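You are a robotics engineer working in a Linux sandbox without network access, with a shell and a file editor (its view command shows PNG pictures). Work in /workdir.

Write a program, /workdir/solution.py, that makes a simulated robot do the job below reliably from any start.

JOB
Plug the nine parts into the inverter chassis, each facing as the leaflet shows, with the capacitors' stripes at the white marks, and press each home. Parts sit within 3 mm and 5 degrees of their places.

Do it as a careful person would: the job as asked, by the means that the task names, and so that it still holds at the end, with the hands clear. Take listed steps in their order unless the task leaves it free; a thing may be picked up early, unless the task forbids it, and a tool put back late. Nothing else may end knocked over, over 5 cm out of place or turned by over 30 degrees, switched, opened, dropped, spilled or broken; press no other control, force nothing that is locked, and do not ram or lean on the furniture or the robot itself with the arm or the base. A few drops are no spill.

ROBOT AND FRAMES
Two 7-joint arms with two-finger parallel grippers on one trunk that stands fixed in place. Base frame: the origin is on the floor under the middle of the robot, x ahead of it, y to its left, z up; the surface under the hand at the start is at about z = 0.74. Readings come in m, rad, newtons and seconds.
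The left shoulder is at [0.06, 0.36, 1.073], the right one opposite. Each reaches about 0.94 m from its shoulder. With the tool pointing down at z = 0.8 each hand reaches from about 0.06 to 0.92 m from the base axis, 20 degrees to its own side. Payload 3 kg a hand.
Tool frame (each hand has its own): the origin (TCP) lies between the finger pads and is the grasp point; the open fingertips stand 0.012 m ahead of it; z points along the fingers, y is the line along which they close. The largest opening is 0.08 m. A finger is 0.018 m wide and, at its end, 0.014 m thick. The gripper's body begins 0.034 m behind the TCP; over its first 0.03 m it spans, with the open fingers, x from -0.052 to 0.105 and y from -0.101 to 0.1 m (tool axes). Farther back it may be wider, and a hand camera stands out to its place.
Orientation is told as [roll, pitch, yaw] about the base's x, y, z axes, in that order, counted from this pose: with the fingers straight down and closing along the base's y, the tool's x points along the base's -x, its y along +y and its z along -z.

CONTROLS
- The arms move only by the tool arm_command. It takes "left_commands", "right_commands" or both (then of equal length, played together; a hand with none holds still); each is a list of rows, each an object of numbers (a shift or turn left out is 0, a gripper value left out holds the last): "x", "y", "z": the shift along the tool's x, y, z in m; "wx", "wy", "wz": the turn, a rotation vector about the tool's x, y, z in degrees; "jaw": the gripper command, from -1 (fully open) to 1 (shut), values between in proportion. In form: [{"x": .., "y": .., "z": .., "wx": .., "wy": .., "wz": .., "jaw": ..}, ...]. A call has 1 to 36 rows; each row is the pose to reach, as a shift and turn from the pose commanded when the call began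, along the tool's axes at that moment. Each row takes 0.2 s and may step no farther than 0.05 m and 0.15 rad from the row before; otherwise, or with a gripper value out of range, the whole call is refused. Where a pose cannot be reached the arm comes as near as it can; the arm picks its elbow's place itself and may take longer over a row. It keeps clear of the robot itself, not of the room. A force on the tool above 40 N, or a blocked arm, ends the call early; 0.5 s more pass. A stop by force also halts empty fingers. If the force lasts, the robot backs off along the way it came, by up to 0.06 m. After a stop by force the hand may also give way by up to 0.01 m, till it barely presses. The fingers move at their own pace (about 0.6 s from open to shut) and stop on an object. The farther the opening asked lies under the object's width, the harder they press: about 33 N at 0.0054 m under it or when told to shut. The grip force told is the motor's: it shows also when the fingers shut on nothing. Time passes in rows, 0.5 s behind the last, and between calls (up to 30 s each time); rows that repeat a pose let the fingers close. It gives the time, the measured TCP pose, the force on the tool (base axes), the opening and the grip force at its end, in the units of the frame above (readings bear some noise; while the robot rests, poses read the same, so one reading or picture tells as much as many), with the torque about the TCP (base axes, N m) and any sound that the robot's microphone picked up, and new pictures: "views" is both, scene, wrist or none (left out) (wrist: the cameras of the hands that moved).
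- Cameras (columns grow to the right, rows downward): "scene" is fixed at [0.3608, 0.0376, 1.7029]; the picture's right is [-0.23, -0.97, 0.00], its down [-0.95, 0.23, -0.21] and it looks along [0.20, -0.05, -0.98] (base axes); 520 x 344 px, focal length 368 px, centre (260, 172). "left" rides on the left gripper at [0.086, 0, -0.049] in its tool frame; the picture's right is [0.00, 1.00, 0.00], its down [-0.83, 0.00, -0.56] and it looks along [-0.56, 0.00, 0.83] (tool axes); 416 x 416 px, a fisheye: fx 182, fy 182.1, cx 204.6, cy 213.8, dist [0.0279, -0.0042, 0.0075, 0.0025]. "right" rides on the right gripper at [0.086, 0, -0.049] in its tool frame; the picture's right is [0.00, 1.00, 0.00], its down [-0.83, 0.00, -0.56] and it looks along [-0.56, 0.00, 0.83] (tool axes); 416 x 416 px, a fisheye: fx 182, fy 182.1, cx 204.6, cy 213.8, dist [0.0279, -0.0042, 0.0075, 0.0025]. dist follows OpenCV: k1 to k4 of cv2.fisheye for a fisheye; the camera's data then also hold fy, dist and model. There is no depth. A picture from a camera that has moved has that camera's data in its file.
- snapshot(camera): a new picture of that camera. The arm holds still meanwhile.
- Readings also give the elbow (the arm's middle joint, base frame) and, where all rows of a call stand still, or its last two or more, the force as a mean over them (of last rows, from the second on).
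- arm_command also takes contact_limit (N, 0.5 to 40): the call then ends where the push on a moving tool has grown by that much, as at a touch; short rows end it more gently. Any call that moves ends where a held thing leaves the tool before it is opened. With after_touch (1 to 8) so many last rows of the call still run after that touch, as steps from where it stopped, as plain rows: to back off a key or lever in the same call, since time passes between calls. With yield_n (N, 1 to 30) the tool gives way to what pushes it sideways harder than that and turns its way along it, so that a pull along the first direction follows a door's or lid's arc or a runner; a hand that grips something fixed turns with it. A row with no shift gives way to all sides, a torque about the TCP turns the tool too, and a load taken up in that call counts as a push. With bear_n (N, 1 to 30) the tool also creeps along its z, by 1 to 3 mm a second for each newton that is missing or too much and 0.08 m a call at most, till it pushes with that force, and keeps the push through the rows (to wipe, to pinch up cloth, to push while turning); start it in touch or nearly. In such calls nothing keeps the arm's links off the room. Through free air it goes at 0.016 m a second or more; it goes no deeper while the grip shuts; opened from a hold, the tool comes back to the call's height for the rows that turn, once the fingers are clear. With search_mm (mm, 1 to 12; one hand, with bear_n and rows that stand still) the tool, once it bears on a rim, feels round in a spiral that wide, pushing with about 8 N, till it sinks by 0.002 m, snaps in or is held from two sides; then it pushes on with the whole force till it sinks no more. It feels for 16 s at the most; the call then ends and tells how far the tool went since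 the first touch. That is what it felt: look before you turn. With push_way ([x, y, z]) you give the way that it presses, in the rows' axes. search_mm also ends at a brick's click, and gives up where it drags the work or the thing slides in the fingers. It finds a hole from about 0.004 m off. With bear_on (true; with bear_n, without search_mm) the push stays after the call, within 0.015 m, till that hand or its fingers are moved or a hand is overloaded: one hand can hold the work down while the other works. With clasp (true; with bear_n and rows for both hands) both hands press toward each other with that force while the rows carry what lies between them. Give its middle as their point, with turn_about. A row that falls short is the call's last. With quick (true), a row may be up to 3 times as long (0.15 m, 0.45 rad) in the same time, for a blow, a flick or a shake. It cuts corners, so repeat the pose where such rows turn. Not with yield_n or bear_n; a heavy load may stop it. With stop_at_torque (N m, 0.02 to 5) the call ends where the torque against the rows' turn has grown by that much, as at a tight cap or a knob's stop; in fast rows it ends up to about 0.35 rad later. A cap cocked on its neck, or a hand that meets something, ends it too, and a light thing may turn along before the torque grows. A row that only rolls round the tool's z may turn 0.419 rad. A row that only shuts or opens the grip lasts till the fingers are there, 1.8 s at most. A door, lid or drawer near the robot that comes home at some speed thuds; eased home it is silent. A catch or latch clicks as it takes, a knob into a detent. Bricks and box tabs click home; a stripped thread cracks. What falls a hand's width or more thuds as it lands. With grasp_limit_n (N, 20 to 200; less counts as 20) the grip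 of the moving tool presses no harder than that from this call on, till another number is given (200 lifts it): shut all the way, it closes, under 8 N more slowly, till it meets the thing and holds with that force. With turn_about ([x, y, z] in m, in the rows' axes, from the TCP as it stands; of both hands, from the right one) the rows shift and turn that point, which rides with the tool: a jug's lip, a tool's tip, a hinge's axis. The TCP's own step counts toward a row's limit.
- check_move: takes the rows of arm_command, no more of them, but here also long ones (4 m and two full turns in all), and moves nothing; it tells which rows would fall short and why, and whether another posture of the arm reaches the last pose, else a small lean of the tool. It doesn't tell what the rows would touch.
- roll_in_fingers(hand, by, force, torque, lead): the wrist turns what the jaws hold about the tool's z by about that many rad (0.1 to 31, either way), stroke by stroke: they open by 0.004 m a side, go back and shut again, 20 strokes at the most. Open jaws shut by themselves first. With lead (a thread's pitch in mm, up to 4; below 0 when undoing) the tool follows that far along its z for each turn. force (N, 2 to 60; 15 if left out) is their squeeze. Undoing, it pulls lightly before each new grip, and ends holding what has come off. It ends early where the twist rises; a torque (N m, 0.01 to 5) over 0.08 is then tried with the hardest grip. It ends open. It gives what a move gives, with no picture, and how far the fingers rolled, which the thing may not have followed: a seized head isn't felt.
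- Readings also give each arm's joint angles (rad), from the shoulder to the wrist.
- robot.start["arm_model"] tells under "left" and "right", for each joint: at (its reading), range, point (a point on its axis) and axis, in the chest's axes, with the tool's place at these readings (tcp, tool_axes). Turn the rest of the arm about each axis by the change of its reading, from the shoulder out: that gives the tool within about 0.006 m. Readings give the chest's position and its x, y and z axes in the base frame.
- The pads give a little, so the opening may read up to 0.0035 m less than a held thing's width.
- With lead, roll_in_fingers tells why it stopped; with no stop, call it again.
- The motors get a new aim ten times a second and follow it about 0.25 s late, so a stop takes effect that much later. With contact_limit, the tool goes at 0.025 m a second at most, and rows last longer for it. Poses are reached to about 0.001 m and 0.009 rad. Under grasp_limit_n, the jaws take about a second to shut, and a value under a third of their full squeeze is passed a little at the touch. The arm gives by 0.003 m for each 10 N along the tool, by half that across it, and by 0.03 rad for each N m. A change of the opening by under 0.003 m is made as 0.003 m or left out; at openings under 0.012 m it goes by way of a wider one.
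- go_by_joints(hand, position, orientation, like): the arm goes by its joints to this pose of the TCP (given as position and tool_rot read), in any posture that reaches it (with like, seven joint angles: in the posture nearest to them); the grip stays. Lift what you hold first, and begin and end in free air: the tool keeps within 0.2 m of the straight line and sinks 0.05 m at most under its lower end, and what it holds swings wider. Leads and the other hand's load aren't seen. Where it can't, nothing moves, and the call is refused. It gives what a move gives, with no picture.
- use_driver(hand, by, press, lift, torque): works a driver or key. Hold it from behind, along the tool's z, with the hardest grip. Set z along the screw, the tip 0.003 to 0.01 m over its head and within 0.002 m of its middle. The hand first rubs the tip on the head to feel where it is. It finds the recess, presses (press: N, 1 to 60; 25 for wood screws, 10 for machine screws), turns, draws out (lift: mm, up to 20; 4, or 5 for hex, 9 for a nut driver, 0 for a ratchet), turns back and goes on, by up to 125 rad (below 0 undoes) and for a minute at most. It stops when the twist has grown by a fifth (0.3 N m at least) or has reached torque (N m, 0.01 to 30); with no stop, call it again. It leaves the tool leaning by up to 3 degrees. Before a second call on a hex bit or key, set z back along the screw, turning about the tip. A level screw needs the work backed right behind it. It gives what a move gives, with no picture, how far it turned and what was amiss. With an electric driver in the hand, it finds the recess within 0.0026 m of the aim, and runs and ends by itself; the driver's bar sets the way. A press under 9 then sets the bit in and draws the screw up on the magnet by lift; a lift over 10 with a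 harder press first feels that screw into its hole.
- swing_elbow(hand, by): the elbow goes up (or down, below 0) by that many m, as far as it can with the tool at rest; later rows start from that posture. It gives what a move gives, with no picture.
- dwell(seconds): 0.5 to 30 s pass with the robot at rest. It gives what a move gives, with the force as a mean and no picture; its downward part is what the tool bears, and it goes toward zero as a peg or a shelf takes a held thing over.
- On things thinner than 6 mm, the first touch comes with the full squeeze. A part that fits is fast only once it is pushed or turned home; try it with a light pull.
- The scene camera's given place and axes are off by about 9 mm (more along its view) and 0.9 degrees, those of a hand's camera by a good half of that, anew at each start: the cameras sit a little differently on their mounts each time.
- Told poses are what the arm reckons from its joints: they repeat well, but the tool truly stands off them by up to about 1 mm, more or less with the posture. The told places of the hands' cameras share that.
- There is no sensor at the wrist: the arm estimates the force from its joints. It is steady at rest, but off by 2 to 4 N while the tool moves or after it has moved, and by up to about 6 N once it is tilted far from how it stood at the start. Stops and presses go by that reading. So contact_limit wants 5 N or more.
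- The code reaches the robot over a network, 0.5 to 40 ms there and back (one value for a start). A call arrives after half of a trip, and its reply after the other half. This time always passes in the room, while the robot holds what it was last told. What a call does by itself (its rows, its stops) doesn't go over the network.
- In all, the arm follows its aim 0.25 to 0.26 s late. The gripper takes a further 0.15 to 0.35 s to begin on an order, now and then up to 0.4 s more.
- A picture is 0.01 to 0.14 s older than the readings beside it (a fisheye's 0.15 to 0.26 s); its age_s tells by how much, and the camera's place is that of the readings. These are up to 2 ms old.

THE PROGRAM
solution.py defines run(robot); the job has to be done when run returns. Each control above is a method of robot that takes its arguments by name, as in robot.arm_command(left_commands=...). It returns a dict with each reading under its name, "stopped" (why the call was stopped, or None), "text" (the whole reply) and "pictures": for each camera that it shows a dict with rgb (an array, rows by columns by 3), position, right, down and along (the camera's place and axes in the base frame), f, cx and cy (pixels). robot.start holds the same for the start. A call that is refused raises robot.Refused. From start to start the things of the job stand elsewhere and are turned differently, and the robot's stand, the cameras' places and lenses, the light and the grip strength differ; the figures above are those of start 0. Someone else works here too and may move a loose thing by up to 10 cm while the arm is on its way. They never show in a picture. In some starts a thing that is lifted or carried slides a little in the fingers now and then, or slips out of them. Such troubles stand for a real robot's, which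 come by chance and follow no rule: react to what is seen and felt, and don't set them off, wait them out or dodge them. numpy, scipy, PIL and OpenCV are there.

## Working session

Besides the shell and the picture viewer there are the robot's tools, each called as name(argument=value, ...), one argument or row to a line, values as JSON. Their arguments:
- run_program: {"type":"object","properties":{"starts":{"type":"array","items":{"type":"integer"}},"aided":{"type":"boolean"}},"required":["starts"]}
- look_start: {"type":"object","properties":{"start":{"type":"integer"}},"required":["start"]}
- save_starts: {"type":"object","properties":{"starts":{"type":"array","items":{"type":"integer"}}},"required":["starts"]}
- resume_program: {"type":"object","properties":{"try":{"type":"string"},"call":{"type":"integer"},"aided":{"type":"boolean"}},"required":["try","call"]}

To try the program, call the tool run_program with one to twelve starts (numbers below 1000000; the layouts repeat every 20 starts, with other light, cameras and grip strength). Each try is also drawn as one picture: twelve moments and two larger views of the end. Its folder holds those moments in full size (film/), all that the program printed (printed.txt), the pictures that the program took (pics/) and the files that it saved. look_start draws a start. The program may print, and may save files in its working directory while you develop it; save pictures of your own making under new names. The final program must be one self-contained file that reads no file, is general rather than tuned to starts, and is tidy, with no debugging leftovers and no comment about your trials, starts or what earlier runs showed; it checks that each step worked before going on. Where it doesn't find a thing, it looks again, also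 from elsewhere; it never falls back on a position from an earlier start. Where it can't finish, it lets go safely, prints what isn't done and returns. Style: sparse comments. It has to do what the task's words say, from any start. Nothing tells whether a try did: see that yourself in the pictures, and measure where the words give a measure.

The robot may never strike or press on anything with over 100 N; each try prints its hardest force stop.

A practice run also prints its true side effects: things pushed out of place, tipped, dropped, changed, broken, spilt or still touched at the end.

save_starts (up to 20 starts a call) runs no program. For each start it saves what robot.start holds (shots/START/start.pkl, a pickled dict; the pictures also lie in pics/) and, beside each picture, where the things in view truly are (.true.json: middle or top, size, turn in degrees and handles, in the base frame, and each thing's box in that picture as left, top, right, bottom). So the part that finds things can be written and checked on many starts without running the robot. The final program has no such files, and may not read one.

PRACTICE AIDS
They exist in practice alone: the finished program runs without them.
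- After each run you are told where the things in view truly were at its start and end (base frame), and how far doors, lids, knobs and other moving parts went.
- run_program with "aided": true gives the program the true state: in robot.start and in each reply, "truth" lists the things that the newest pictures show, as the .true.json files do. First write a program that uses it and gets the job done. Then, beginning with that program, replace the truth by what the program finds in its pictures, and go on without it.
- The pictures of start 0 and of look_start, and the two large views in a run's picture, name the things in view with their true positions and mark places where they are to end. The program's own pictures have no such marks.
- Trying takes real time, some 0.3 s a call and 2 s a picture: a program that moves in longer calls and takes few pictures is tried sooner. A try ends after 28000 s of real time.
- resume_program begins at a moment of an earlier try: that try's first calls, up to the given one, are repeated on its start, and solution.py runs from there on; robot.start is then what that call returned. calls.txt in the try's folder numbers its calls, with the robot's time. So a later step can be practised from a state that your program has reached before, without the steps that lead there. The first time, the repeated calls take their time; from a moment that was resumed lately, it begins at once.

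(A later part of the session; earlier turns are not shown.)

run_program(
  starts=[120,121,122,123,124,125,126,127,128,129],
)

```text
start 120: the program ran to its end; ended at 451 s after 197 calls; force stops 0; side effects: none; picture: runs/028_start120/film.png
truly, at the start (base frame, m): inverter chassis middle [0.563, 0.045, 0.768], turned -107.0 degrees; link capacitor middle [0.64, 0.318, 0.772], turned -90.0 degrees; link capacitor middle [0.64, 0.242, 0.772], turned -90.0 degrees; green terminal block middle [0.503, 0.331, 0.759], turned -179.0 degrees; cartridge fuse middle [0.544, 0.25, 0.76], turned -90.0 degrees; yellow relay middle [0.654, -0.167, 0.767], turned -94.0 degrees; orange terminal block middle [0.648, -0.247, 0.761], turned -94.0 degrees; driver card middle [0.593, -0.162, 0.77], turned -94.0 degrees; driver card middle [0.587, -0.242, 0.77], turned -94.0 degrees; control module middle [0.536, -0.245, 0.757], turned 132.0 degrees; capacitor tray middle [0.59, 0.28, 0.749], turned -90.0 degrees; module tray middle [0.591, -0.202, 0.747], turned -94.0 degrees; yellow banana plug middle [0.772, -0.256, 0.751], turned -90.0 degrees; yellow banana plug middle [0.772, -0.216, 0.751], turned -90.0 degrees; blue banana plug middle [0.772, -0.292, 0.751], turned -90.0 degrees; blue banana plug middle [0.772, -0.332, 0.751], turned -90.0 degrees
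truly, at the end (base frame, m): inverter chassis middle [0.564, 0.045, 0.768], turned -107.0 degrees; link capacitor middle [0.615, 0.054, 0.806], turned -107.0 degrees; link capacitor middle [0.631, 0.11, 0.806], turned -107.0 degrees; green terminal block middle [0.539, 0.144, 0.795], turned -106.0 degrees; cartridge fuse middle [0.579, 0.116, 0.792], turned -107.0 degrees; yellow relay middle [0.6, -0.002, 0.801], turned -107.0 degrees; orange terminal block middle [0.584, -0.053, 0.795], turned -107.0 degrees; driver card middle [0.559, 0.038, 0.805], turned -107.0 degrees; driver card middle [0.54, -0.025, 0.805], turned -107.0 degrees; control module middle [0.518, 0.067, 0.793], turned -107.0 degrees; capacitor tray middle [0.589, 0.28, 0.749], turned -90.0 degrees; grey t-shirt middle [0.709, 0.66, 0.769], its own corners (two of the hem, then the upper outer ends) [[0.613, 0.786, 0.745], [0.607, 0.582, 0.742], [0.684, 0.743, 0.759], [0.788, 0.711, 0.769]], the middle of its top edge [0.805, 0.736, 0.742], 21% lying open
relay: it holds fast in its socket, but may not sit as it should
All nine parts are home.

start 121: the program ran to its end; ended at 496 s after 196 calls; force stops 0; side effects: none; picture: runs/028_start121/film.png
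truly, at the start (base frame, m): inverter chassis middle [0.615, 0.153, 0.768], turned 23.0 degrees; link capacitor middle [0.69, 0.418, 0.772], turned -90.0 degrees; link capacitor middle [0.69, 0.342, 0.772], turned -90.0 degrees; green terminal block middle [0.498, 0.314, 0.751], turned 37.0 degrees; cartridge fuse middle [0.594, 0.35, 0.76], turned -90.0 degrees; yellow relay middle [0.682, -0.043, 0.767], turned -92.0 degrees; orange terminal block middle [0.679, -0.123, 0.761], turned -92.0 degrees; driver card middle [0.622, -0.041, 0.77], turned -92.0 degrees; driver card middle [0.619, -0.121, 0.77], turned -92.0 degrees; control module middle [0.557, -0.031, 0.756], turned -124.0 degrees; capacitor tray middle [0.64, 0.38, 0.749], turned -90.0 degrees; module tray middle [0.621, -0.081, 0.747], turned -92.0 degrees; yellow banana plug middle [0.822, -0.156, 0.751], turned -90.0 degrees; yellow banana plug middle [0.822, -0.116, 0.751], turned -90.0 degrees; blue banana plug middle [0.822, -0.192, 0.751], turned -90.0 degrees; blue banana plug middle [0.822, -0.232, 0.751], turned -90.0 degrees
truly, at the end (base frame, m): inverter chassis middle [0.614, 0.153, 0.768], turned 23.0 degrees; link capacitor middle [0.574, 0.186, 0.806], turned 23.0 degrees; link capacitor middle [0.521, 0.163, 0.806], turned 23.0 degrees; green terminal block middle [0.554, 0.071, 0.795], turned 23.0 degrees; cartridge fuse middle [0.55, 0.119, 0.792], turned 23.0 degrees; yellow relay middle [0.627, 0.21, 0.802], turned 23.0 degrees; orange terminal block middle [0.677, 0.231, 0.795], turned 22.0 degrees; driver card middle [0.623, 0.154, 0.805], turned 23.0 degrees; driver card middle [0.683, 0.179, 0.805], turned 23.0 degrees; control module middle [0.626, 0.104, 0.794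], turned 23.0 degrees; capacitor tray middle [0.64, 0.38, 0.749], turned -90.0 degrees
All nine parts are home.

start 122: the program ran to its end; ended at 539 s after 227 calls; force stops 0; side effects: none; picture: runs/028_start122/film.png
truly, at the start (base frame, m): inverter chassis middle [0.65, -0.007, 0.768], turned -98.0 degrees; link capacitor middle [0.69, 0.268, 0.772], turned -90.0 degrees; link capacitor middle [0.69, 0.192, 0.772], turned -90.0 degrees; green terminal block middle [0.63, 0.356, 0.748], turned 19.0 degrees; cartridge fuse middle [0.594, 0.2, 0.76], turned -90.0 degrees; yellow relay middle [0.7, -0.21, 0.767], turned -90.0 degrees; orange terminal block middle [0.7, -0.29, 0.761], turned -90.0 degrees; driver card middle [0.639, -0.21, 0.77], turned -90.0 degrees; driver card middle [0.639, -0.29, 0.77], turned -90.0 degrees; control module middle [0.554, -0.297, 0.757], turned 95.0 degrees; module tray middle [0.64, -0.25, 0.747], turned -90.0 degrees; capacitor tray middle [0.64, 0.23, 0.749], turned -90.0 degrees; yellow banana plug middle [0.822, -0.266, 0.751], turned -90.0 degrees; yellow banana plug middle [0.822, -0.306, 0.751], turned -90.0 degrees; blue banana plug middle [0.822, -0.342, 0.751], turned -90.0 degrees; green banana plug middle [0.822, 0.246, 0.751], turned -90.0 degrees
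truly, at the end (base frame, m): inverter chassis middle [0.65, -0.007, 0.768], turned -98.0 degrees; link capacitor middle [0.699, 0.01, 0.806], turned -98.0 degrees; link capacitor middle [0.707, 0.067, 0.806], turned -99.0 degrees; green terminal block middle [0.611, 0.087, 0.795], turned -98.0 degrees; cartridge fuse middle [0.654, 0.065, 0.792], turned -98.0 degrees; yellow relay middle [0.693, -0.048, 0.802], turned -98.0 degrees; orange terminal block middle [0.684, -0.101, 0.795], turned -98.0 degrees; driver card middle [0.646, -0.015, 0.805], turned -97.0 degrees; driver card middle [0.636, -0.08, 0.805], turned -98.0 degrees; control module middle [0.601, 0.008, 0.793], turned -98.0 degrees; module tray middle [0.64, -0.25, 0.747], turned -90.0 degrees
green terminal block: the left arm stopped in row 7 (left hand): the held thing left the tool; the commanded pose is now the measured one
All nine parts are home.

start 123: the program ran to its end; ended at 467 s after 190 calls; force stops 0; side effects: none; picture: runs/028_start123/film.png
truly, at the start (base frame, m): inverter chassis middle [0.557, -0.041, 0.768], turned 7.0 degrees; link capacitor middle [0.694, 0.263, 0.772], turned -93.0 degrees; link capacitor middle [0.69, 0.187, 0.772], turned -93.0 degrees; green terminal block middle [0.565, 0.24, 0.753], turned 137.0 degrees; cartridge fuse middle [0.594, 0.2, 0.76], turned -93.0 degrees; yellow relay middle [0.7, -0.21, 0.767], turned -90.0 degrees; orange terminal block middle [0.7, -0.29, 0.761], turned -90.0 degrees; driver card middle [0.639, -0.21, 0.77], turned -90.0 degrees; driver card middle [0.639, -0.29, 0.77], turned -90.0 degrees; control module middle [0.512, -0.235, 0.751], turned 96.0 degrees; capacitor tray middle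 [0.642, 0.228, 0.749], turned -93.0 degrees; module tray middle [0.64, -0.25, 0.747], turned -90.0 degrees; green banana plug middle [0.822, 0.246, 0.751], turned -90.0 degrees; green banana plug middle [0.822, 0.286, 0.751], turned -90.0 degrees; yellow banana plug middle [0.822, -0.306, 0.751], turned -90.0 degrees; yellow banana plug middle [0.822, -0.266, 0.751], turned -90.0 degrees
truly, at the end (base frame, m): inverter chassis middle [0.556, -0.041, 0.768], turned 7.0 degrees; link capacitor middle [0.527, 0.001, 0.806], turned 7.0 degrees; link capacitor middle [0.469, -0.006, 0.806], turned 7.0 degrees; green terminal block middle [0.476, -0.104, 0.795], turned 7.0 degrees; cartridge fuse middle [0.486, -0.056, 0.792], turned 7.0 degrees; yellow relay middle [0.584, 0.01, 0.802], turned 7.0 degrees; orange terminal block middle [0.638, 0.017, 0.795], turned 7.0 degrees; driver card middle [0.565, -0.043, 0.805], turned 8.0 degrees; driver card middle [0.63, -0.034, 0.805], turned 7.0 degrees; control module middle [0.555, -0.092, 0.793], turned 7.0 degrees; module tray middle [0.639, -0.25, 0.747], turned -90.0 degrees
All nine parts are home.

start 124: the program ran to its end; ended at 415 s after 170 calls; force stops 0; side effects: none; picture: runs/028_start124/film.png
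truly, at the start (base frame, m): inverter chassis middle [0.53, 0.144, 0.768], turned 13.0 degrees; link capacitor middle [0.637, 0.43, 0.772], turned -82.0 degrees; link capacitor middle [0.648, 0.355, 0.772], turned -82.0 degrees; green terminal block middle [0.582, 0.433, 0.759], turned 173.0 degrees; cartridge fuse middle [0.551, 0.35, 0.76], turned -82.0 degrees; yellow relay middle [0.642, -0.063, 0.767], turned -91.0 degrees; orange terminal block middle [0.64, -0.143, 0.761], turned -91.0 degrees; driver card middle [0.582, -0.062, 0.77], turned -91.0 degrees; driver card middle [0.58, -0.142, 0.77], turned -91.0 degrees; control module middle [0.521, -0.1, 0.759], turned -91.0 degrees; module tray middle [0.581, -0.102, 0.747], turned -91.0 degrees; capacitor tray middle [0.593, 0.386, 0.749], turned -82.0 degrees; yellow banana plug middle [0.772, -0.116, 0.751], turned -90.0 degrees; yellow banana plug middle [0.772, -0.156, 0.751], turned -90.0 degrees; blue banana plug middle [0.772, -0.192, 0.751], turned -90.0 degrees; blue banana plug middle [0.772, -0.232, 0.751], turned -90.0 degrees
truly, at the end (base frame, m): inverter chassis middle [0.53, 0.144, 0.768], turned 13.0 degrees; link capacitor middle [0.497, 0.183, 0.806], turned 13.0 degrees; link capacitor middle [0.44, 0.17, 0.806], turned 13.0 degrees; green terminal block middle [0.456, 0.074, 0.795], turned 13.0 degrees; cartridge fuse middle [0.461, 0.122, 0.792], turned 13.0 degrees; yellow relay middle [0.553, 0.198, 0.802], turned 13.0 degrees; orange terminal block middle [0.606, 0.21, 0.795], turned 13.0 degrees; driver card middle [0.539, 0.143, 0.805], turned 13.0 degrees; driver card middle [0.603, 0.158, 0.805], turned 14.0 degrees; control module middle [0.533, 0.093, 0.793], turned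 13.0 degrees; capacitor tray middle [0.592, 0.386, 0.749], turned -82.0 degrees
All nine parts are home.

start 125: the program ran to its end; ended at 393 s after 173 calls; force stops 0; side effects: none; picture: runs/028_start125/film.png
truly, at the start (base frame, m): inverter chassis middle [0.599, -0.072, 0.768], turned -90.0 degrees; link capacitor middle [0.64, 0.218, 0.772], turned -90.0 degrees; link capacitor middle [0.64, 0.142, 0.772], turned -90.0 degrees; green terminal block middle [0.581, 0.248, 0.759], turned 125.0 degrees; cartridge fuse middle [0.544, 0.15, 0.76], turned -90.0 degrees; yellow relay middle [0.659, -0.265, 0.767], turned -89.0 degrees; orange terminal block middle [0.66, -0.345, 0.761], turned -89.0 degrees; driver card middle [0.598, -0.266, 0.77], turned -89.0 degrees; driver card middle [0.6, -0.346, 0.77], turned -89.0 degrees; control module middle [0.517, -0.249, 0.757], turned -80.0 degrees; capacitor tray middle [0.59, 0.18, 0.749], turned -90.0 degrees; module tray middle [0.6, -0.306, 0.747], turned -89.0 degrees; green banana plug middle [0.772, 0.196, 0.751], turned -90.0 degrees; green banana plug middle [0.772, 0.236, 0.751], turned -90.0 degrees; black banana plug middle [0.772, 0.272, 0.751], turned -90.0 degrees; black banana plug middle [0.772, 0.312, 0.751], turned -90.0 degrees
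truly, at the end (base frame, m): inverter chassis middle [0.599, -0.072, 0.768], turned -90.0 degrees; link capacitor middle [0.645, -0.048, 0.806], turned -91.0 degrees; link capacitor middle [0.645, 0.009, 0.806], turned -92.0 degrees; green terminal block middle [0.547, 0.015, 0.795], turned -90.0 degrees; cartridge fuse middle [0.593, -0.001, 0.792], turned -90.0 degrees; yellow relay middle [0.647, -0.106, 0.801], turned -90.0 degrees; orange terminal block middle [0.647, -0.161, 0.795], turned -90.0 degrees; driver card middle [0.596, -0.08, 0.805], turned -90.0 degrees; driver card middle [0.597, -0.146, 0.805], turned -90.0 degrees; control module middle [0.549, -0.064, 0.793], turned -90.0 degrees; module tray middle [0.6, -0.306, 0.747], turned -89.0 degrees; grey t-shirt middle [0.709, 0.56, 0.769], its own corners (two of the hem, then the upper outer ends) [[0.613, 0.686, 0.745], [0.607, 0.482, 0.742], [0.684, 0.643, 0.759], [0.788, 0.611, 0.769]], the middle of its top edge [0.805, 0.636, 0.742], 21% lying open
All nine parts are home.

start 126: the program ran to its end; ended at 470 s after 193 calls; force stops 0; side effects: none; picture: runs/028_start126/film.png
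truly, at the start (base frame, m): inverter chassis middle [0.638, 0.047, 0.768], turned -92.0 degrees; link capacitor middle [0.69, 0.318, 0.772], turned -90.0 degrees; link capacitor middle [0.69, 0.242, 0.772], turned -90.0 degrees; green terminal block middle [0.506, 0.235, 0.748], turned 80.0 degrees; cartridge fuse middle [0.594, 0.25, 0.76], turned -90.0 degrees; yellow relay middle [0.675, -0.145, 0.767], turned -85.0 degrees; orange terminal block middle [0.682, -0.225, 0.761], turned -85.0 degrees; driver card middle [0.615, -0.151, 0.77], turned -85.0 degrees; driver card middle [0.622, -0.23, 0.77], turned -85.0 degrees; control module middle [0.546, -0.243, 0.756], turned -74.0 degrees; capacitor tray middle [0.64, 0.28, 0.749], turned -90.0 degrees; module tray middle [0.619, -0.19, 0.747], turned -85.0 degrees; green banana plug middle [0.822, 0.296, 0.751], turned -90.0 degrees; green banana plug middle [0.822, 0.336, 0.751], turned -90.0 degrees; black banana plug middle [0.822, 0.372, 0.751], turned -90.0 degrees; yellow banana plug middle [0.822, -0.256, 0.751], turned -90.0 degrees
truly, at the end (base frame, m): inverter chassis middle [0.637, 0.047, 0.768], turned -92.0 degrees; link capacitor middle [0.684, 0.07, 0.806], turned -93.0 degrees; link capacitor middle [0.686, 0.128, 0.806], turned -93.0 degrees; green terminal block middle [0.588, 0.137, 0.795], turned -92.0 degrees; cartridge fuse middle [0.634, 0.12, 0.792], turned -92.0 degrees; yellow relay middle [0.685, 0.012, 0.802], turned -92.0 degrees; orange terminal block middle [0.682, -0.042, 0.795], turned -92.0 degrees; driver card middle [0.635, 0.039, 0.805], turned -92.0 degrees; driver card middle [0.632, -0.026, 0.805], turned -92.0 degrees; control module middle [0.588, 0.057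, 0.793], turned -93.0 degrees; capacitor tray middle [0.64, 0.28, 0.749], turned -90.0 degrees
All nine parts are home.

start 127: the program ran to its end; ended at 437 s after 176 calls; force stops 0; side effects: none; picture: runs/028_start127/film.png
truly, at the start (base frame, m): inverter chassis middle [0.565, 0.142, 0.768], turned 66.0 degrees; link capacitor middle [0.64, 0.418, 0.772], turned -90.0 degrees; link capacitor middle [0.64, 0.342, 0.772], turned -90.0 degrees; green terminal block middle [0.583, 0.384, 0.759], turned -11.0 degrees; cartridge fuse middle [0.544, 0.35, 0.76], turned -90.0 degrees; yellow relay middle [0.653, -0.064, 0.767], turned -92.0 degrees; orange terminal block middle [0.65, -0.144, 0.761], turned -92.0 degrees; driver card middle [0.592, -0.062, 0.77], turned -92.0 degrees; driver card middle [0.59, -0.142, 0.77], turned -92.0 degrees; control module middle [0.512, -0.139, 0.757], turned 117.0 degrees; capacitor tray middle [0.59, 0.38, 0.749], turned -90.0 degrees; blue banana plug middle [0.772, -0.192, 0.751], turned -90.0 degrees; module tray middle [0.592, -0.102, 0.747], turned -92.0 degrees; blue banana plug middle [0.772, -0.232, 0.751], turned -90.0 degrees; yellow banana plug middle [0.772, -0.156, 0.751], turned -90.0 degrees; white banana plug middle [0.772, -0.268, 0.751], turned -90.0 degrees
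truly, at the end (base frame, m): inverter chassis middle [0.564, 0.142, 0.768], turned 66.0 degrees; link capacitor middle [0.513, 0.139, 0.806], turned 66.0 degrees; link capacitor middle [0.489, 0.086, 0.806], turned 66.0 degrees; green terminal block middle [0.576, 0.04, 0.795], turned 66.0 degrees; cartridge fuse middle [0.54, 0.074, 0.792], turned 66.0 degrees; yellow relay middle [0.535, 0.193, 0.802], turned 66.0 degrees; orange terminal block middle [0.557, 0.242, 0.795], turned 66.0 degrees; driver card middle [0.57, 0.148, 0.805], turned 66.0 degrees; driver card middle [0.597, 0.208, 0.805], turned 66.0 degrees; control module middle [0.607, 0.114, 0.793], turned 65.0 degrees; capacitor tray middle [0.59, 0.38, 0.749], turned -90.0 degrees
All nine parts are home.

start 128: the program ran to its end; ended at 491 s after 188 calls; force stops 0; side effects: none; picture: runs/028_start128/film.png
truly, at the start (base frame, m): inverter chassis middle [0.516, -0.011, 0.768], turned 124.0 degrees; link capacitor middle [0.64, 0.268, 0.772], turned -90.0 degrees; link capacitor middle [0.64, 0.192, 0.772], turned -90.0 degrees; green terminal block middle [0.543, 0.302, 0.756], turned -169.0 degrees; cartridge fuse middle [0.544, 0.2, 0.76], turned -90.0 degrees; yellow relay middle [0.65, -0.21, 0.767], turned -90.0 degrees; orange terminal block middle [0.65, -0.29, 0.761], turned -90.0 degrees; driver card middle [0.589, -0.21, 0.77], turned -90.0 degrees; driver card middle [0.589, -0.29, 0.77], turned -90.0 degrees; control module middle [0.554, -0.203, 0.757], turned -88.0 degrees; capacitor tray middle [0.59, 0.23, 0.749], turned -90.0 degrees; module tray middle [0.59, -0.25, 0.747], turned -90.0 degrees; green banana plug middle [0.772, 0.246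, 0.751], turned -90.0 degrees; green banana plug middle [0.772, 0.286, 0.751], turned -90.0 degrees; black banana plug middle [0.772, 0.322, 0.751], turned -90.0 degrees; black banana plug middle [0.772, 0.362, 0.751], turned -90.0 degrees
truly, at the end (base frame, m): inverter chassis middle [0.516, -0.011, 0.768], turned 124.0 degrees; link capacitor middle [0.491, -0.057, 0.806], turned 125.0 degrees; link capacitor middle [0.524, -0.105, 0.806], turned 124.0 degrees; green terminal block middle [0.608, -0.055, 0.795], turned 125.0 degrees; cartridge fuse middle [0.561, -0.068, 0.792], turned 124.0 degrees; yellow relay middle [0.458, -0.009, 0.802], turned 125.0 degrees; orange terminal block middle [0.427, 0.035, 0.795], turned 124.0 degrees; driver card middle [0.514, -0.003, 0.805], turned 124.0 degrees; driver card middle [0.477, 0.052, 0.805], turned 125.0 degrees; control module middle [0.562, 0.01, 0.794], turned 124.0 degrees; grey t-shirt middle [0.709, 0.61, 0.769], its own corners (two of the hem, then the upper outer ends) [[0.613, 0.736, 0.745], [0.607, 0.532, 0.742], [0.683, 0.694, 0.759], [0.788, 0.661, 0.769]], the middle of its top edge [0.805, 0.686, 0.742], 21% lying open; module tray middle [0.589, -0.251, 0.747], turned -90.0 degrees; capacitor tray middle [0.59, 0.23, 0.749], turned -90.0 degrees
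All nine parts are home.

start 129: the program ran to its end; ended at 444 s after 179 calls; force stops 0; side effects: none; picture: runs/028_start129/film.png
truly, at the start (base frame, m): inverter chassis middle [0.584, 0.09, 0.768], turned -162.0 degrees; link capacitor middle [0.74, 0.368, 0.772], turned -90.0 degrees; link capacitor middle [0.74, 0.292, 0.772], turned -90.0 degrees; green terminal block middle [0.693, 0.433, 0.754], turned 24.0 degrees; cartridge fuse middle [0.644, 0.3, 0.76], turned -90.0 degrees; yellow relay middle [0.748, -0.105, 0.767], turned -84.0 degrees; orange terminal block middle [0.756, -0.185, 0.761], turned -84.0 degrees; driver card middle [0.688, -0.112, 0.77], turned -84.0 degrees; driver card middle [0.696, -0.191, 0.77], turned -84.0 degrees; control module middle [0.588, -0.217, 0.752], turned 109.0 degrees; capacitor tray middle [0.69, 0.33, 0.749], turned -90.0 degrees; module tray middle [0.692, -0.152, 0.747], turned -84.0 degrees
truly, at the end (base frame, m): inverter chassis middle [0.584, 0.09, 0.768], turned -162.0 degrees; link capacitor middle [0.621, 0.054, 0.806], turned -162.0 degrees; link capacitor middle [0.676, 0.072, 0.806], turned -162.0 degrees; green terminal block middle [0.651, 0.167, 0.795], turned -162.0 degrees; cartridge fuse middle [0.65, 0.118, 0.792], turned -162.0 degrees; yellow relay middle [0.566, 0.034, 0.802], turned -162.0 degrees; orange terminal block middle [0.515, 0.017, 0.795], turned -162.0 degrees; driver card middle [0.575, 0.09, 0.805], turned -162.0 degrees; driver card middle [0.512, 0.069, 0.805], turned -162.0 degrees; control module middle [0.575, 0.14, 0.793], turned -162.0 degrees; capacitor tray middle [0.69, 0.33, 0.749], turned -90.0 degrees
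All nine parts are home.
```

```bash
cd /workdir; ls runs/028_start120; grep -n -i -E "bear_n|snap" runs/028_start120/calls.txt | cut -c1-260 | sed -n 1,60p
```

```text
calls.txt
film
film.png
pics
printed.txt
solution.py
5:5 10.6 s snapshot
7:7 14.4 s snapshot
9:9 18.1 s snapshot
11:11 21.9 s snapshot
13:13 24.9 s snapshot
16:16 38.9 s snapshot
18:18 42.6 s snapshot
20:20 46.4 s snapshot
22:22 50.1 s snapshot
24:24 53.1 s snapshot
26:26 58.6 s snapshot
28:28 63.0 s snapshot
30:30 67.3 s snapshot
33:33 76.6 s snapshot
35:35 81.0 s snapshot
37:37 85.3 s snapshot
39:39 96.0 s snapshot
41:41 100.4 s snapshot
43:43 104.7 s snapshot
46:46 121.1 s snapshot
48:48 125.8 s snapshot
50:50 131.0 s snapshot
54:54 143.7 s snapshot
58:58 149.9 s snapshot
63:63 157.9 s snapshot
66:66 164.1 s snapshot
70:70 172.1 s snapshot
75:75 181.0 s snapshot
79:79 191.8 s snapshot
83:83 199.2 s snapshot
88:88 210.8 s snapshot
91:91 218.3 s snapshot
95:95 227.6 s snapshot
100:100 237.6 s snapshot
103:103 243.5 s snapshot
107:107 251.2 s snapshot
113:113 262.9 s snapshot
116:116 269.1 s snapshot
120:120 277.1 s snapshot
125:125 285.3 s snapshot
128:128 292.2 s snapshot
132:132 299.7 s snapshot
142:142 324.4 s snapshot
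144:144 328.8 s snapshot
146:146 333.1 s snapshot
148:148 340.3 s snapshot
150:150 344.6 s snapshot
152:152 349.0 s snapshot
156:156 362.9 s snapshot
163:163 375.1 s snapshot
166:166 382.7 s snapshot
170:170 390.5 s snapshot
175:175 398.6 s snapshot
178:178 405.4 s snapshot
182:182 414.3 s snapshot
187:187 422.6 s snapshot
189:189 427.5 s snapshot
191:191 431.8 s snapshot
193:193 436.2 s snapshot
```

run_program(
  starts=[130,131,132,133,134,135,136,137,138,139],
)

```text
start 130: the program ran to its end; ended at 510 s after 208 calls; force stops 0; side effects: none; picture: runs/029_start130/film.png
truly, at the start (base frame, m): inverter chassis middle [0.571, 0.142, 0.768], turned -17.0 degrees; link capacitor middle [0.632, 0.408, 0.772], turned -94.0 degrees; link capacitor middle [0.627, 0.332, 0.772], turned -94.0 degrees; green terminal block middle [0.51, 0.443, 0.759], turned 74.0 degrees; cartridge fuse middle [0.532, 0.347, 0.76], turned -94.0 degrees; yellow relay middle [0.65, -0.051, 0.767], turned -93.0 degrees; orange terminal block middle [0.646, -0.131, 0.761], turned -93.0 degrees; driver card middle [0.59, -0.048, 0.77], turned -93.0 degrees; driver card middle [0.586, -0.128, 0.77], turned -93.0 degrees; control module middle [0.513, -0.037, 0.757], turned -48.0 degrees; capacitor tray middle [0.58, 0.374, 0.749], turned -94.0 degrees; module tray middle [0.588, -0.088, 0.747], turned -93.0 degrees; green banana plug middle [0.772, 0.396, 0.751], turned -90.0 degrees; green banana plug middle [0.772, 0.436, 0.751], turned -90.0 degrees; black banana plug middle [0.772, 0.472, 0.751], turned -90.0 degrees; black banana plug middle [0.772, 0.512, 0.751], turned -90.0 degrees
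truly, at the end (base frame, m): inverter chassis middle [0.571, 0.142, 0.768], turned -17.0 degrees; link capacitor middle [0.561, 0.193, 0.806], turned -18.0 degrees; link capacitor middle [0.506, 0.209, 0.806], turned -18.0 degrees; green terminal block middle [0.471, 0.117, 0.795], turned -17.0 degrees; cartridge fuse middle [0.5, 0.157, 0.792], turned -17.0 degrees; yellow relay middle [0.617, 0.177, 0.802], turned -15.0 degrees; orange terminal block middle [0.669, 0.162, 0.795], turned -17.0 degrees; driver card middle [0.578, 0.137, 0.805], turned -17.0 degrees; driver card middle [0.641, 0.118, 0.805], turned -17.0 degrees; control module middle [0.549, 0.096, 0.793], turned -17.0 degrees; capacitor tray middle [0.579, 0.374, 0.749], turned -94.0 degrees
second driver card: the second driver card isn't where it was
All nine parts are home.

start 131: the program ran to its end; ended at 444 s after 178 calls; force stops 0; side effects: none; picture: runs/029_start131/film.png
truly, at the start (base frame, m): inverter chassis middle [0.647, 0.109, 0.768], turned 169.0 degrees; link capacitor middle [0.74, 0.418, 0.772], turned -90.0 degrees; link capacitor middle [0.74, 0.342, 0.772], turned -90.0 degrees; green terminal block middle [0.711, 0.507, 0.754], turned -78.0 degrees; cartridge fuse middle [0.644, 0.35, 0.76], turned -90.0 degrees; yellow relay middle [0.75, -0.06, 0.767], turned -90.0 degrees; orange terminal block middle [0.75, -0.14, 0.761], turned -90.0 degrees; driver card middle [0.689, -0.06, 0.77], turned -90.0 degrees; driver card middle [0.689, -0.14, 0.77], turned -90.0 degrees; control module middle [0.606, -0.164, 0.758], turned -75.0 degrees; module tray middle [0.69, -0.1, 0.747], turned -90.0 degrees; capacitor tray middle [0.69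, 0.38, 0.749], turned -90.0 degrees; yellow banana plug middle [0.872, -0.116, 0.751], turned -90.0 degrees; yellow banana plug middle [0.872, -0.156, 0.751], turned -90.0 degrees; blue banana plug middle [0.872, -0.192, 0.751], turned -90.0 degrees; blue banana plug middle [0.872, -0.232, 0.751], turned -90.0 degrees
truly, at the end (base frame, m): inverter chassis middle [0.647, 0.109, 0.768], turned 170.0 degrees; link capacitor middle [0.662, 0.059, 0.806], turned 170.0 degrees; link capacitor middle [0.719, 0.049, 0.806], turned 170.0 degrees; green terminal block middle [0.743, 0.144, 0.795], turned 169.0 degrees; cartridge fuse middle [0.719, 0.102, 0.792], turned 170.0 degrees; yellow relay middle [0.605, 0.068, 0.802], turned 170.0 degrees; orange terminal block middle [0.552, 0.078, 0.795], turned 169.0 degrees; driver card middle [0.64, 0.113, 0.805], turned 169.0 degrees; driver card middle [0.575, 0.125, 0.805], turned 169.0 degrees; control module middle [0.664, 0.157, 0.793], turned 170.0 degrees; capacitor tray middle [0.69, 0.38, 0.749], turned -90.0 degrees
All nine parts are home.

start 132: the program ran to its end; ended at 442 s after 177 calls; force stops 0; side effects: none; picture: runs/029_start132/film.png
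truly, at the start (base frame, m): inverter chassis middle [0.488, 0.117, 0.768], turned -18.0 degrees; link capacitor middle [0.631, 0.418, 0.772], turned -88.0 degrees; link capacitor middle [0.633, 0.342, 0.772], turned -88.0 degrees; green terminal block middle [0.573, 0.502, 0.754], turned -150.0 degrees; cartridge fuse middle [0.537, 0.348, 0.76], turned -88.0 degrees; yellow relay middle [0.636, -0.064, 0.767], turned -91.0 degrees; orange terminal block middle [0.634, -0.144, 0.761], turned -91.0 degrees; driver card middle [0.576, -0.063, 0.77], turned -91.0 degrees; driver card middle [0.574, -0.143, 0.77], turned -91.0 degrees; control module middle [0.498, -0.15, 0.757], turned 59.0 degrees; module tray middle [0.575, -0.103, 0.747], turned -91.0 degrees; capacitor tray middle [0.582, 0.379, 0.749], turned -88.0 degrees; yellow banana plug middle [0.772, -0.116, 0.751], turned -90.0 degrees; yellow banana plug middle [0.772, -0.156, 0.751], turned -90.0 degrees; blue banana plug middle [0.772, -0.192, 0.751], turned -90.0 degrees; blue banana plug middle [0.772, -0.232, 0.751], turned -90.0 degrees
truly, at the end (base frame, m): inverter chassis middle [0.488, 0.118, 0.768], turned -18.0 degrees; link capacitor middle [0.48, 0.169, 0.806], turned -18.0 degrees; link capacitor middle [0.424, 0.187, 0.806], turned -18.0 degrees; green terminal block middle [0.389, 0.096, 0.795], turned -18.0 degrees; cartridge fuse middle [0.418, 0.134, 0.792], turned -18.0 degrees; yellow relay middle [0.535, 0.153, 0.802], turned -18.0 degrees; orange terminal block middle [0.587, 0.136, 0.795], turned -18.0 degrees; driver card middle [0.495, 0.113, 0.805], turned -18.0 degrees; driver card middle [0.558, 0.092, 0.805], turned -18.0 degrees; control module middle [0.465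, 0.073, 0.793], turned -18.0 degrees; capacitor tray middle [0.581, 0.379, 0.749], turned -88.0 degrees
All nine parts are home.

start 133: the program ran to its end; ended at 436 s after 175 calls; force stops 0; side effects: none; picture: runs/029_start133/film.png
truly, at the start (base frame, m): inverter chassis middle [0.599, 0.025, 0.768], turned 24.0 degrees; link capacitor middle [0.64, 0.318, 0.772], turned -90.0 degrees; link capacitor middle [0.64, 0.242, 0.772], turned -90.0 degrees; green terminal block middle [0.593, 0.407, 0.754], turned 128.0 degrees; cartridge fuse middle [0.544, 0.25, 0.76], turned -90.0 degrees; yellow relay middle [0.65, -0.16, 0.767], turned -90.0 degrees; orange terminal block middle [0.65, -0.24, 0.761], turned -90.0 degrees; driver card middle [0.589, -0.16, 0.77], turned -90.0 degrees; driver card middle [0.589, -0.24, 0.77], turned -90.0 degrees; control module middle [0.54, -0.14, 0.757], turned -112.0 degrees; module tray middle [0.59, -0.2, 0.747], turned -90.0 degrees; capacitor tray middle [0.59, 0.28, 0.749], turned -90.0 degrees; yellow banana plug middle [0.772, -0.216, 0.751], turned -90.0 degrees; yellow banana plug middle [0.772, -0.256, 0.751], turned -90.0 degrees; blue banana plug middle [0.772, -0.292, 0.751], turned -90.0 degrees; blue banana plug middle [0.772, -0.332, 0.751], turned -90.0 degrees
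truly, at the end (base frame, m): inverter chassis middle [0.599, 0.025, 0.768], turned 23.0 degrees; link capacitor middle [0.559, 0.058, 0.806], turned 24.0 degrees; link capacitor middle [0.505, 0.034, 0.806], turned 24.0 degrees; green terminal block middle [0.539, -0.058, 0.795], turned 24.0 degrees; cartridge fuse middle [0.535, -0.009, 0.792], turned 23.0 degrees; yellow relay middle [0.611, 0.083, 0.802], turned 24.0 degrees; orange terminal block middle [0.661, 0.104, 0.795], turned 23.0 degrees; driver card middle [0.607, 0.026, 0.804], turned 24.0 degrees; driver card middle [0.667, 0.053, 0.805], turned 23.0 degrees; control module middle [0.612, -0.024, 0.793], turned 24.0 degrees; capacitor tray middle [0.59, 0.28, 0.749], turned -90.0 degrees; grey t-shirt middle [0.709, 0.66, 0.769], its own corners (two of the hem, then the upper outer ends) [[0.613, 0.786, 0.745], [0.607, 0.582, 0.742], [0.684, 0.743, 0.759], [0.788, 0.711, 0.769]], the middle of its top edge [0.805, 0.736, 0.742], 21% lying open
All nine parts are home.

start 134: the program ran to its end; ended at 474 s after 182 calls; force stops 0; side effects: none; picture: runs/029_start134/film.png
truly, at the start (base frame, m): inverter chassis middle [0.539, -0.057, 0.768], turned 71.0 degrees; link capacitor middle [0.69, 0.218, 0.772], turned -90.0 degrees; link capacitor middle [0.69, 0.142, 0.772], turned -90.0 degrees; green terminal block middle [0.635, 0.282, 0.754], turned -14.0 degrees; cartridge fuse middle [0.594, 0.15, 0.76], turned -90.0 degrees; yellow relay middle [0.7, -0.26, 0.767], turned -90.0 degrees; orange terminal block middle [0.7, -0.34, 0.761], turned -90.0 degrees; driver card middle [0.639, -0.26, 0.77], turned -90.0 degrees; driver card middle [0.639, -0.34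, 0.77], turned -90.0 degrees; control module middle [0.56, -0.336, 0.757], turned 178.0 degrees; capacitor tray middle [0.64, 0.18, 0.749], turned -90.0 degrees; green banana plug middle [0.822, 0.196, 0.751], turned -90.0 degrees; green banana plug middle [0.822, 0.236, 0.751], turned -90.0 degrees; black banana plug middle [0.822, 0.272, 0.751], turned -90.0 degrees; module tray middle [0.64, -0.3, 0.747], turned -90.0 degrees; black banana plug middle [0.822, 0.312, 0.751], turned -90.0 degrees
truly, at the end (base frame, m): inverter chassis middle [0.539, -0.057, 0.768], turned 71.0 degrees; link capacitor middle [0.488, -0.065, 0.806], turned 71.0 degrees; link capacitor middle [0.469, -0.12, 0.806], turned 71.0 degrees; green terminal block middle [0.56, -0.157, 0.795], turned 72.0 degrees; cartridge fuse middle [0.522, -0.127, 0.792], turned 71.0 degrees; yellow relay middle [0.505, -0.01, 0.802], turned 71.0 degrees; orange terminal block middle [0.522, 0.042, 0.795], turned 72.0 degrees; driver card middle [0.544, -0.05, 0.805], turned 71.0 degrees; driver card middle [0.565, 0.012, 0.805], turned 71.0 degrees; control module middle [0.584, -0.081, 0.793], turned 72.0 degrees; module tray middle [0.64, -0.3, 0.747], turned -90.0 degrees; grey t-shirt middle [0.759, 0.56, 0.769], its own corners (two of the hem, then the upper outer ends) [[0.663, 0.686, 0.745], [0.657, 0.482, 0.742], [0.734, 0.643, 0.759], [0.838, 0.611, 0.769]], the middle of its top edge [0.855, 0.636, 0.742], 21% lying open
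All nine parts are home.

start 135: the program ran to its end; ended at 442 s after 181 calls; force stops 0; side effects: none; picture: runs/029_start135/film.png
truly, at the start (base frame, m): inverter chassis middle [0.589, 0.057, 0.768], turned -89.0 degrees; link capacitor middle [0.64, 0.318, 0.772], turned -90.0 degrees; link capacitor middle [0.64, 0.242, 0.772], turned -90.0 degrees; green terminal block middle [0.607, 0.402, 0.754], turned -13.0 degrees; cartridge fuse middle [0.544, 0.25, 0.76], turned -90.0 degrees; yellow relay middle [0.656, -0.168, 0.767], turned -95.0 degrees; orange terminal block middle [0.65, -0.248, 0.761], turned -95.0 degrees; driver card middle [0.596, -0.163, 0.77], turned -95.0 degrees; driver card middle [0.59, -0.243, 0.77], turned -95.0 degrees; control module middle [0.522, -0.246, 0.756], turned -67.0 degrees; capacitor tray middle [0.59, 0.28, 0.749], turned -90.0 degrees; module tray middle [0.593, -0.203, 0.747], turned -95.0 degrees; green banana plug middle [0.772, 0.296, 0.751], turned -90.0 degrees; green banana plug middle [0.772, 0.336, 0.751], turned -90.0 degrees; black banana plug middle [0.772, 0.372, 0.751], turned -90.0 degrees; yellow banana plug middle [0.772, -0.256, 0.751], turned -90.0 degrees
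truly, at the end (base frame, m): inverter chassis middle [0.589, 0.058, 0.768], turned -88.0 degrees; link capacitor middle [0.635, 0.083, 0.806], turned -90.0 degrees; link capacitor middle [0.633, 0.141, 0.806], turned -90.0 degrees; green terminal block middle [0.535, 0.144, 0.795], turned -88.0 degrees; cartridge fuse middle [0.581, 0.13, 0.792], turned -88.0 degrees; yellow relay middle [0.638, 0.025, 0.802], turned -89.0 degrees; orange terminal block middle [0.64, -0.029, 0.795], turned -88.0 degrees; driver card middle [0.587, 0.05, 0.805], turned -89.0 degrees; driver card middle [0.589, -0.016, 0.805], turned -89.0 degrees; control module middle [0.539, 0.064, 0.793], turned -88.0 degrees; capacitor tray middle [0.589, 0.28, 0.749], turned -90.0 degrees; grey t-shirt middle [0.709, 0.66, 0.769], its own corners (two of the hem, then the upper outer ends) [[0.613, 0.786, 0.745], [0.607, 0.582, 0.742], [0.684, 0.743, 0.759], [0.788, 0.711, 0.769]], the middle of its top edge [0.805, 0.736, 0.742], 21% lying open
All nine parts are home.

start 136: the program ran to its end; ended at 478 s after 188 calls; force stops 0; side effects: none; picture: runs/029_start136/film.png
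truly, at the start (base frame, m): inverter chassis middle [0.536, 0.004, 0.768], turned 14.0 degrees; link capacitor middle [0.677, 0.264, 0.772], turned -90.0 degrees; link capacitor middle [0.677, 0.188, 0.772], turned -90.0 degrees; green terminal block middle [0.639, 0.244, 0.759], turned 90.0 degrees; cartridge fuse middle [0.581, 0.196, 0.76], turned -90.0 degrees; yellow relay middle [0.7, -0.21, 0.767], turned -90.0 degrees; orange terminal block middle [0.7, -0.29, 0.761], turned -90.0 degrees; driver card middle [0.639, -0.21, 0.77], turned -90.0 degrees; driver card middle [0.639, -0.29, 0.77], turned -90.0 degrees; control module middle [0.533, -0.263, 0.752], turned 90.0 degrees; capacitor tray middle [0.627, 0.226, 0.749], turned -90.0 degrees; module tray middle [0.64, -0.25, 0.747], turned -90.0 degrees; green banana plug middle [0.822, 0.246, 0.751], turned -90.0 degrees; green banana plug middle [0.822, 0.286, 0.751], turned -90.0 degrees; black banana plug middle [0.822, 0.322, 0.751], turned -90.0 degrees; black banana plug middle [0.822, 0.362, 0.751], turned -90.0 degrees
truly, at the end (base frame, m): inverter chassis middle [0.494, -0.031, 0.768], turned 13.0 degrees; link capacitor middle [0.46, 0.008, 0.806], turned 14.0 degrees; link capacitor middle [0.403, -0.005, 0.806], turned 14.0 degrees; green terminal block middle [0.421, -0.102, 0.795], turned 14.0 degrees; cartridge fuse middle [0.426, -0.054, 0.792], turned 13.0 degrees; yellow relay middle [0.516, 0.024, 0.802], turned 14.0 degrees; orange terminal block middle [0.569, 0.036, 0.795], turned 13.0 degrees; driver card middle [0.502, -0.032, 0.805], turned 13.0 degrees; driver card middle [0.567, -0.016, 0.805], turned 13.0 degrees; control module middle [0.498, -0.082, 0.793],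 turned 13.0 degrees
All nine parts are home.

start 137: the program ran to its end; ended at 473 s after 192 calls; force stops 0; side effects: none; picture: runs/029_start137/film.png
truly, at the start (base frame, m): inverter chassis middle [0.607, 0.086, 0.768], turned 176.0 degrees; link capacitor middle [0.64, 0.318, 0.772], turned -90.0 degrees; link capacitor middle [0.64, 0.242, 0.772], turned -90.0 degrees; green terminal block middle [0.592, 0.214, 0.759], turned -40.0 degrees; cartridge fuse middle [0.544, 0.25, 0.76], turned -90.0 degrees; yellow relay middle [0.642, -0.164, 0.767], turned -98.0 degrees; orange terminal block middle [0.631, -0.243, 0.761], turned -98.0 degrees; driver card middle [0.582, -0.156, 0.77], turned -98.0 degrees; driver card middle [0.571, -0.235, 0.77], turned -98.0 degrees; control module middle [0.532, -0.232, 0.756], turned -119.0 degrees; module tray middle [0.577, -0.195, 0.747], turned -98.0 degrees; yellow banana plug middle [0.772, -0.216, 0.751], turned -90.0 degrees; yellow banana plug middle [0.772, -0.256, 0.751], turned -90.0 degrees; capacitor tray middle [0.59, 0.28, 0.749], turned -90.0 degrees; blue banana plug middle [0.772, -0.292, 0.751], turned -90.0 degrees; blue banana plug middle [0.772, -0.332, 0.751], turned -90.0 degrees
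truly, at the end (base frame, m): inverter chassis middle [0.607, 0.085, 0.768], turned 176.0 degrees; link capacitor middle [0.628, 0.037, 0.806], turned 175.0 degrees; link capacitor middle [0.685, 0.033, 0.806], turned 176.0 degrees; green terminal block middle [0.699, 0.13, 0.795], turned 175.0 degrees; cartridge fuse middle [0.679, 0.086, 0.792], turned 176.0 degrees; yellow relay middle [0.57, 0.04, 0.802], turned 176.0 degrees; orange terminal block middle [0.516, 0.044, 0.795], turned 176.0 degrees; driver card middle [0.599, 0.088, 0.805], turned 176.0 degrees; driver card middle [0.534, 0.093, 0.805], turned 175.0 degrees; control module middle [0.619, 0.134, 0.793], turned 175.0 degrees; capacitor tray middle [0.59, 0.28, 0.749], turned -90.0 degrees; grey t-shirt middle [0.709, 0.66, 0.769], its own corners (two of the hem, then the upper outer ends) [[0.613, 0.786, 0.745], [0.607, 0.582, 0.742], [0.684, 0.743, 0.759], [0.788, 0.711, 0.769]], the middle of its top edge [0.805, 0.736, 0.742], 21% lying open
All nine parts are home.

start 138: the program ran to its end; ended at 474 s after 191 calls; force stops 0; side effects: none; picture: runs/029_start138/film.png
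truly, at the start (base frame, m): inverter chassis middle [0.513, -0.009, 0.768], turned 178.0 degrees; link capacitor middle [0.645, 0.272, 0.772], turned -88.0 degrees; link capacitor middle [0.648, 0.196, 0.772], turned -88.0 degrees; green terminal block middle [0.477, 0.267, 0.754], turned -149.0 degrees; cartridge fuse middle [0.551, 0.201, 0.76], turned -88.0 degrees; yellow relay middle [0.646, -0.219, 0.767], turned -95.0 degrees; orange terminal block middle [0.639, -0.299, 0.761], turned -95.0 degrees; driver card middle [0.586, -0.214, 0.77], turned -95.0 degrees; driver card middle [0.579, -0.293, 0.77], turned -95.0 degrees; control module middle [0.505, -0.301, 0.757], turned -127.0 degrees; module tray middle [0.583, -0.254, 0.747], turned -95.0 degrees; capacitor tray middle [0.597, 0.232, 0.749], turned -88.0 degrees; yellow banana plug middle [0.772, -0.266, 0.751], turned -90.0 degrees; yellow banana plug middle [0.772, -0.306, 0.751], turned -90.0 degrees; blue banana plug middle [0.772, -0.342, 0.751], turned -90.0 degrees; blue banana plug middle [0.772, -0.382, 0.751], turned -90.0 degrees
truly, at the end (base frame, m): inverter chassis middle [0.513, -0.01, 0.768], turned 178.0 degrees; link capacitor middle [0.536, -0.057, 0.806], turned 178.0 degrees; link capacitor middle [0.594, -0.058, 0.806], turned 177.0 degrees; green terminal block middle [0.602, 0.039, 0.795], turned 178.0 degrees; cartridge fuse middle [0.585, -0.006, 0.792], turned 178.0 degrees; yellow relay middle [0.478, -0.056, 0.802], turned 178.0 degrees; orange terminal block middle [0.424, -0.055, 0.795], turned 178.0 degrees; driver card middle [0.505, -0.008, 0.805], turned 178.0 degrees; driver card middle [0.439, -0.005, 0.805], turned 178.0 degrees; control module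 middle [0.523, 0.04, 0.793], turned 179.0 degrees; grey t-shirt middle [0.709, 0.61, 0.769], its own corners (two of the hem, then the upper outer ends) [[0.613, 0.736, 0.745], [0.607, 0.532, 0.742], [0.684, 0.693, 0.759], [0.788, 0.661, 0.769]], the middle of its top edge [0.805, 0.686, 0.742], 21% lying open; module tray middle [0.582, -0.254, 0.747], turned -95.0 degrees; capacitor tray middle [0.596, 0.232, 0.749], turned -88.0 degrees
fuse: the fuse isn't where it was
All nine parts are home.

start 139: the program ran to its end; ended at 430 s after 177 calls; force stops 0; side effects: none; picture: runs/029_start139/film.png
truly, at the start (base frame, m): inverter chassis middle [0.605, 0.137, 0.768], turned -69.0 degrees; link capacitor middle [0.74, 0.418, 0.772], turned -90.0 degrees; link capacitor middle [0.74, 0.342, 0.772], turned -90.0 degrees; green terminal block middle [0.587, 0.481, 0.754], turned 10.0 degrees; cartridge fuse middle [0.644, 0.35, 0.76], turned -90.0 degrees; yellow relay middle [0.75, -0.06, 0.767], turned -90.0 degrees; orange terminal block middle [0.75, -0.14, 0.761], turned -90.0 degrees; driver card middle [0.689, -0.06, 0.77], turned -90.0 degrees; driver card middle [0.689, -0.14, 0.77], turned -90.0 degrees; control module middle [0.633, -0.161, 0.757], turned -131.0 degrees; module tray middle [0.69, -0.1, 0.747], turned -90.0 degrees; capacitor tray middle [0.69, 0.38, 0.749], turned -90.0 degrees; yellow banana plug middle [0.872, -0.156, 0.751], turned -90.0 degrees; blue banana plug middle [0.872, -0.192, 0.751], turned -90.0 degrees; yellow banana plug middle [0.872, -0.116, 0.751], turned -90.0 degrees; blue banana plug middle [0.872, -0.232, 0.751], turned -90.0 degrees
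truly, at the end (base frame, m): inverter chassis middle [0.605, 0.137, 0.768], turned -69.0 degrees; link capacitor middle [0.639, 0.176, 0.806], turned -70.0 degrees; link capacitor middle [0.619, 0.23, 0.806], turned -70.0 degrees; green terminal block middle [0.525, 0.201, 0.795], turned -69.0 degrees; cartridge fuse middle [0.574, 0.202, 0.792], turned -69.0 degrees; yellow relay middle [0.662, 0.122, 0.802], turned -69.0 degrees; orange terminal block middle [0.681, 0.072, 0.795], turned -69.0 degrees; driver card middle [0.606, 0.128, 0.804], turned -69.0 degrees; driver card middle [0.629, 0.067, 0.805], turned -69.0 degrees; control module middle [0.555, 0.127, 0.793], turned -69.0 degrees; capacitor tray middle [0.69, 0.38, 0.749], turned -90.0 degrees
All nine parts are home.
```

```bash
cd /workdir; md5sum solution.py final_v8.py runs/029_start139/solution.py; cat > verify.py <<'EOF'
import numpy as np
# true end figures (mm, degrees): chassis, cap, cap, green, fuse, relay, orange, card, card, module
D="""120 564 45 -107 615 54 -107 631 110 -107 539 144 -106 579 116 -107 600 -2 -107 584 -53 -107 559 38 -107 540 -25 -107 518 67 -107
121 614 153 23 574 186 23 521 163 23 554 71 23 550 119 23 627 210 23 677 231 22 623 154 23 683 179 23 626 104 23
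122 650 -7 -98 699 10 -98 707 67 -99 611 87 -98 654 65 -98 693 -48 -98 684 -101 -98 646 -15 -97 636 -80 -98 601 8 -98
123 556 -41 7 527 1 7 469 -6 7 476 -104 7 486 -56 7 584 10 7 638 17 7 565 -43 8 630 -34 7 555 -92 7
124 530 144 13 497 183 13 440 170 13 456 74 13 461 122 13 553 198 13 606 210 13 539 143 13 603 158 14 533 93 13
125 599 -72 -90 645 -48 -91 645 9 -92 547 15 -90 593 -1 -90 647 -106 -90 647 -161 -90 596 -80 -90 597 -146 -90 549 -64 -90
126 637 47 -92 684 70 -93 686 128 -93 588 137 -92 634 120 -92 685 12 -92 682 -42 -92 635 39 -92 632 -26 -92 588 57 -93
127 564 142 66 513 139 66 489 86 66 576 40 66 540 74 66 535 193 66 557 242 66 570 148 66 597 208 66 607 114 65
128 516 -11 124 491 -57 125 524 -105 124 608 -55 125 561 -68 124 458 -9 125 427 35 124 514 -3 124 477 52 125 562 10 124
129 584 90 -162 621 54 -162 676 72 -162 651 167 -162 650 118 -162 566 34 -162 515 17 -162 575 90 -162 512 69 -162 575 140 -162
130 571 142 -17 561 193 -18 506 209 -18 471 117 -17 500 157 -17 617 177 -15 669 162 -17 578 137 -17 641 118 -17 549 96 -17
131 647 109 170 662 59 170 719 49 170 743 144 169 719 102 170 605 68 170 552 78 169 640 113 169 575 125 169 664 157 170
132 488 118 -18 480 169 -18 424 187 -18 389 96 -18 418 134 -18 535 153 -18 587 136 -18 495 113 -18 558 92 -18 465 73 -18
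133 599 25 23 559 58 24 505 34 24 539 -58 24 535 -9 23 611 83 24 661 104 23 607 26 24 667 53 23 612 -24 24
134 539 -57 71 488 -65 71 469 -120 71 560 -157 72 522 -127 71 505 -10 71 522 42 72 544 -50 71 565 12 71 584 -81 72
135 589 58 -88 635 83 -90 633 141 -90 535 144 -88 581 130 -88 638 25 -89 640 -29 -88 587 50 -89 589 -16 -89 539 64 -88
136 494 -31 13 460 8 14 403 -5 14 421 -102 14 426 -54 13 516 24 14 569 36 13 502 -32 13 567 -16 13 498 -82 13
137 607 85 176 628 37 175 685 33 176 699 130 175 679 86 176 570 40 176 516 44 176 599 88 176 534 93 175 619 134 175
138 513 -10 178 536 -57 178 594 -58 177 602 39 178 585 -6 178 478 -56 178 424 -55 178 505 -8 178 439 -5 178 523 40 179
139 605 137 -69 639 176 -70 619 230 -70 525 201 -69 574 202 -69 662 122 -69 681 72 -69 606 128 -69 629 67 -69 555 127 -69"""
S=np.array([(-24,46),(-82,46),(-88,-52),(-72,-6),(34,48),(88,48),(8,-2),(74,-2),(-8,-50)])
for l in D.splitlines():
    n,*v=map(int,l.split()); v=np.reshape(v,(10,3)); a=np.radians(v[0,2]); R=np.array([[np.cos(a),-np.sin(a)],[np.sin(a),np.cos(a)]])
    print(n,'worst offset %.1f mm'%np.linalg.norm((v[1:,:2]-v[0,:2])@R-S,axis=1).max(),'worst turn',abs(v[1:,2]-v[0,2]).max())
EOF
python3 verify.py
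```

```text
78dc630897b38c5b56ec8ecc9b643eaa  solution.py
78dc630897b38c5b56ec8ecc9b643eaa  final_v8.py
78dc630897b38c5b56ec8ecc9b643eaa  runs/029_start139/solution.py
120 worst offset 1.1 mm worst turn 1
121 worst offset 1.1 mm worst turn 1
122 worst offset 1.7 mm worst turn 1
123 worst offset 1.3 mm worst turn 1
124 worst offset 1.2 mm worst turn 1
125 worst offset 1.0 mm worst turn 2
126 worst offset 1.4 mm worst turn 1
127 worst offset 1.3 mm worst turn 1
128 worst offset 1.0 mm worst turn 1
129 worst offset 1.2 mm worst turn 0
130 worst offset 1.2 mm worst turn 2
131 worst offset 1.3 mm worst turn 1
132 worst offset 1.3 mm worst turn 0
133 worst offset 1.4 mm worst turn 1
134 worst offset 0.8 mm worst turn 1
135 worst offset 1.0 mm worst turn 2
136 worst offset 1.3 mm worst turn 1
137 worst offset 1.1 mm worst turn 1
138 worst offset 1.1 mm worst turn 1
139 worst offset 0.8 mm worst turn 1
```

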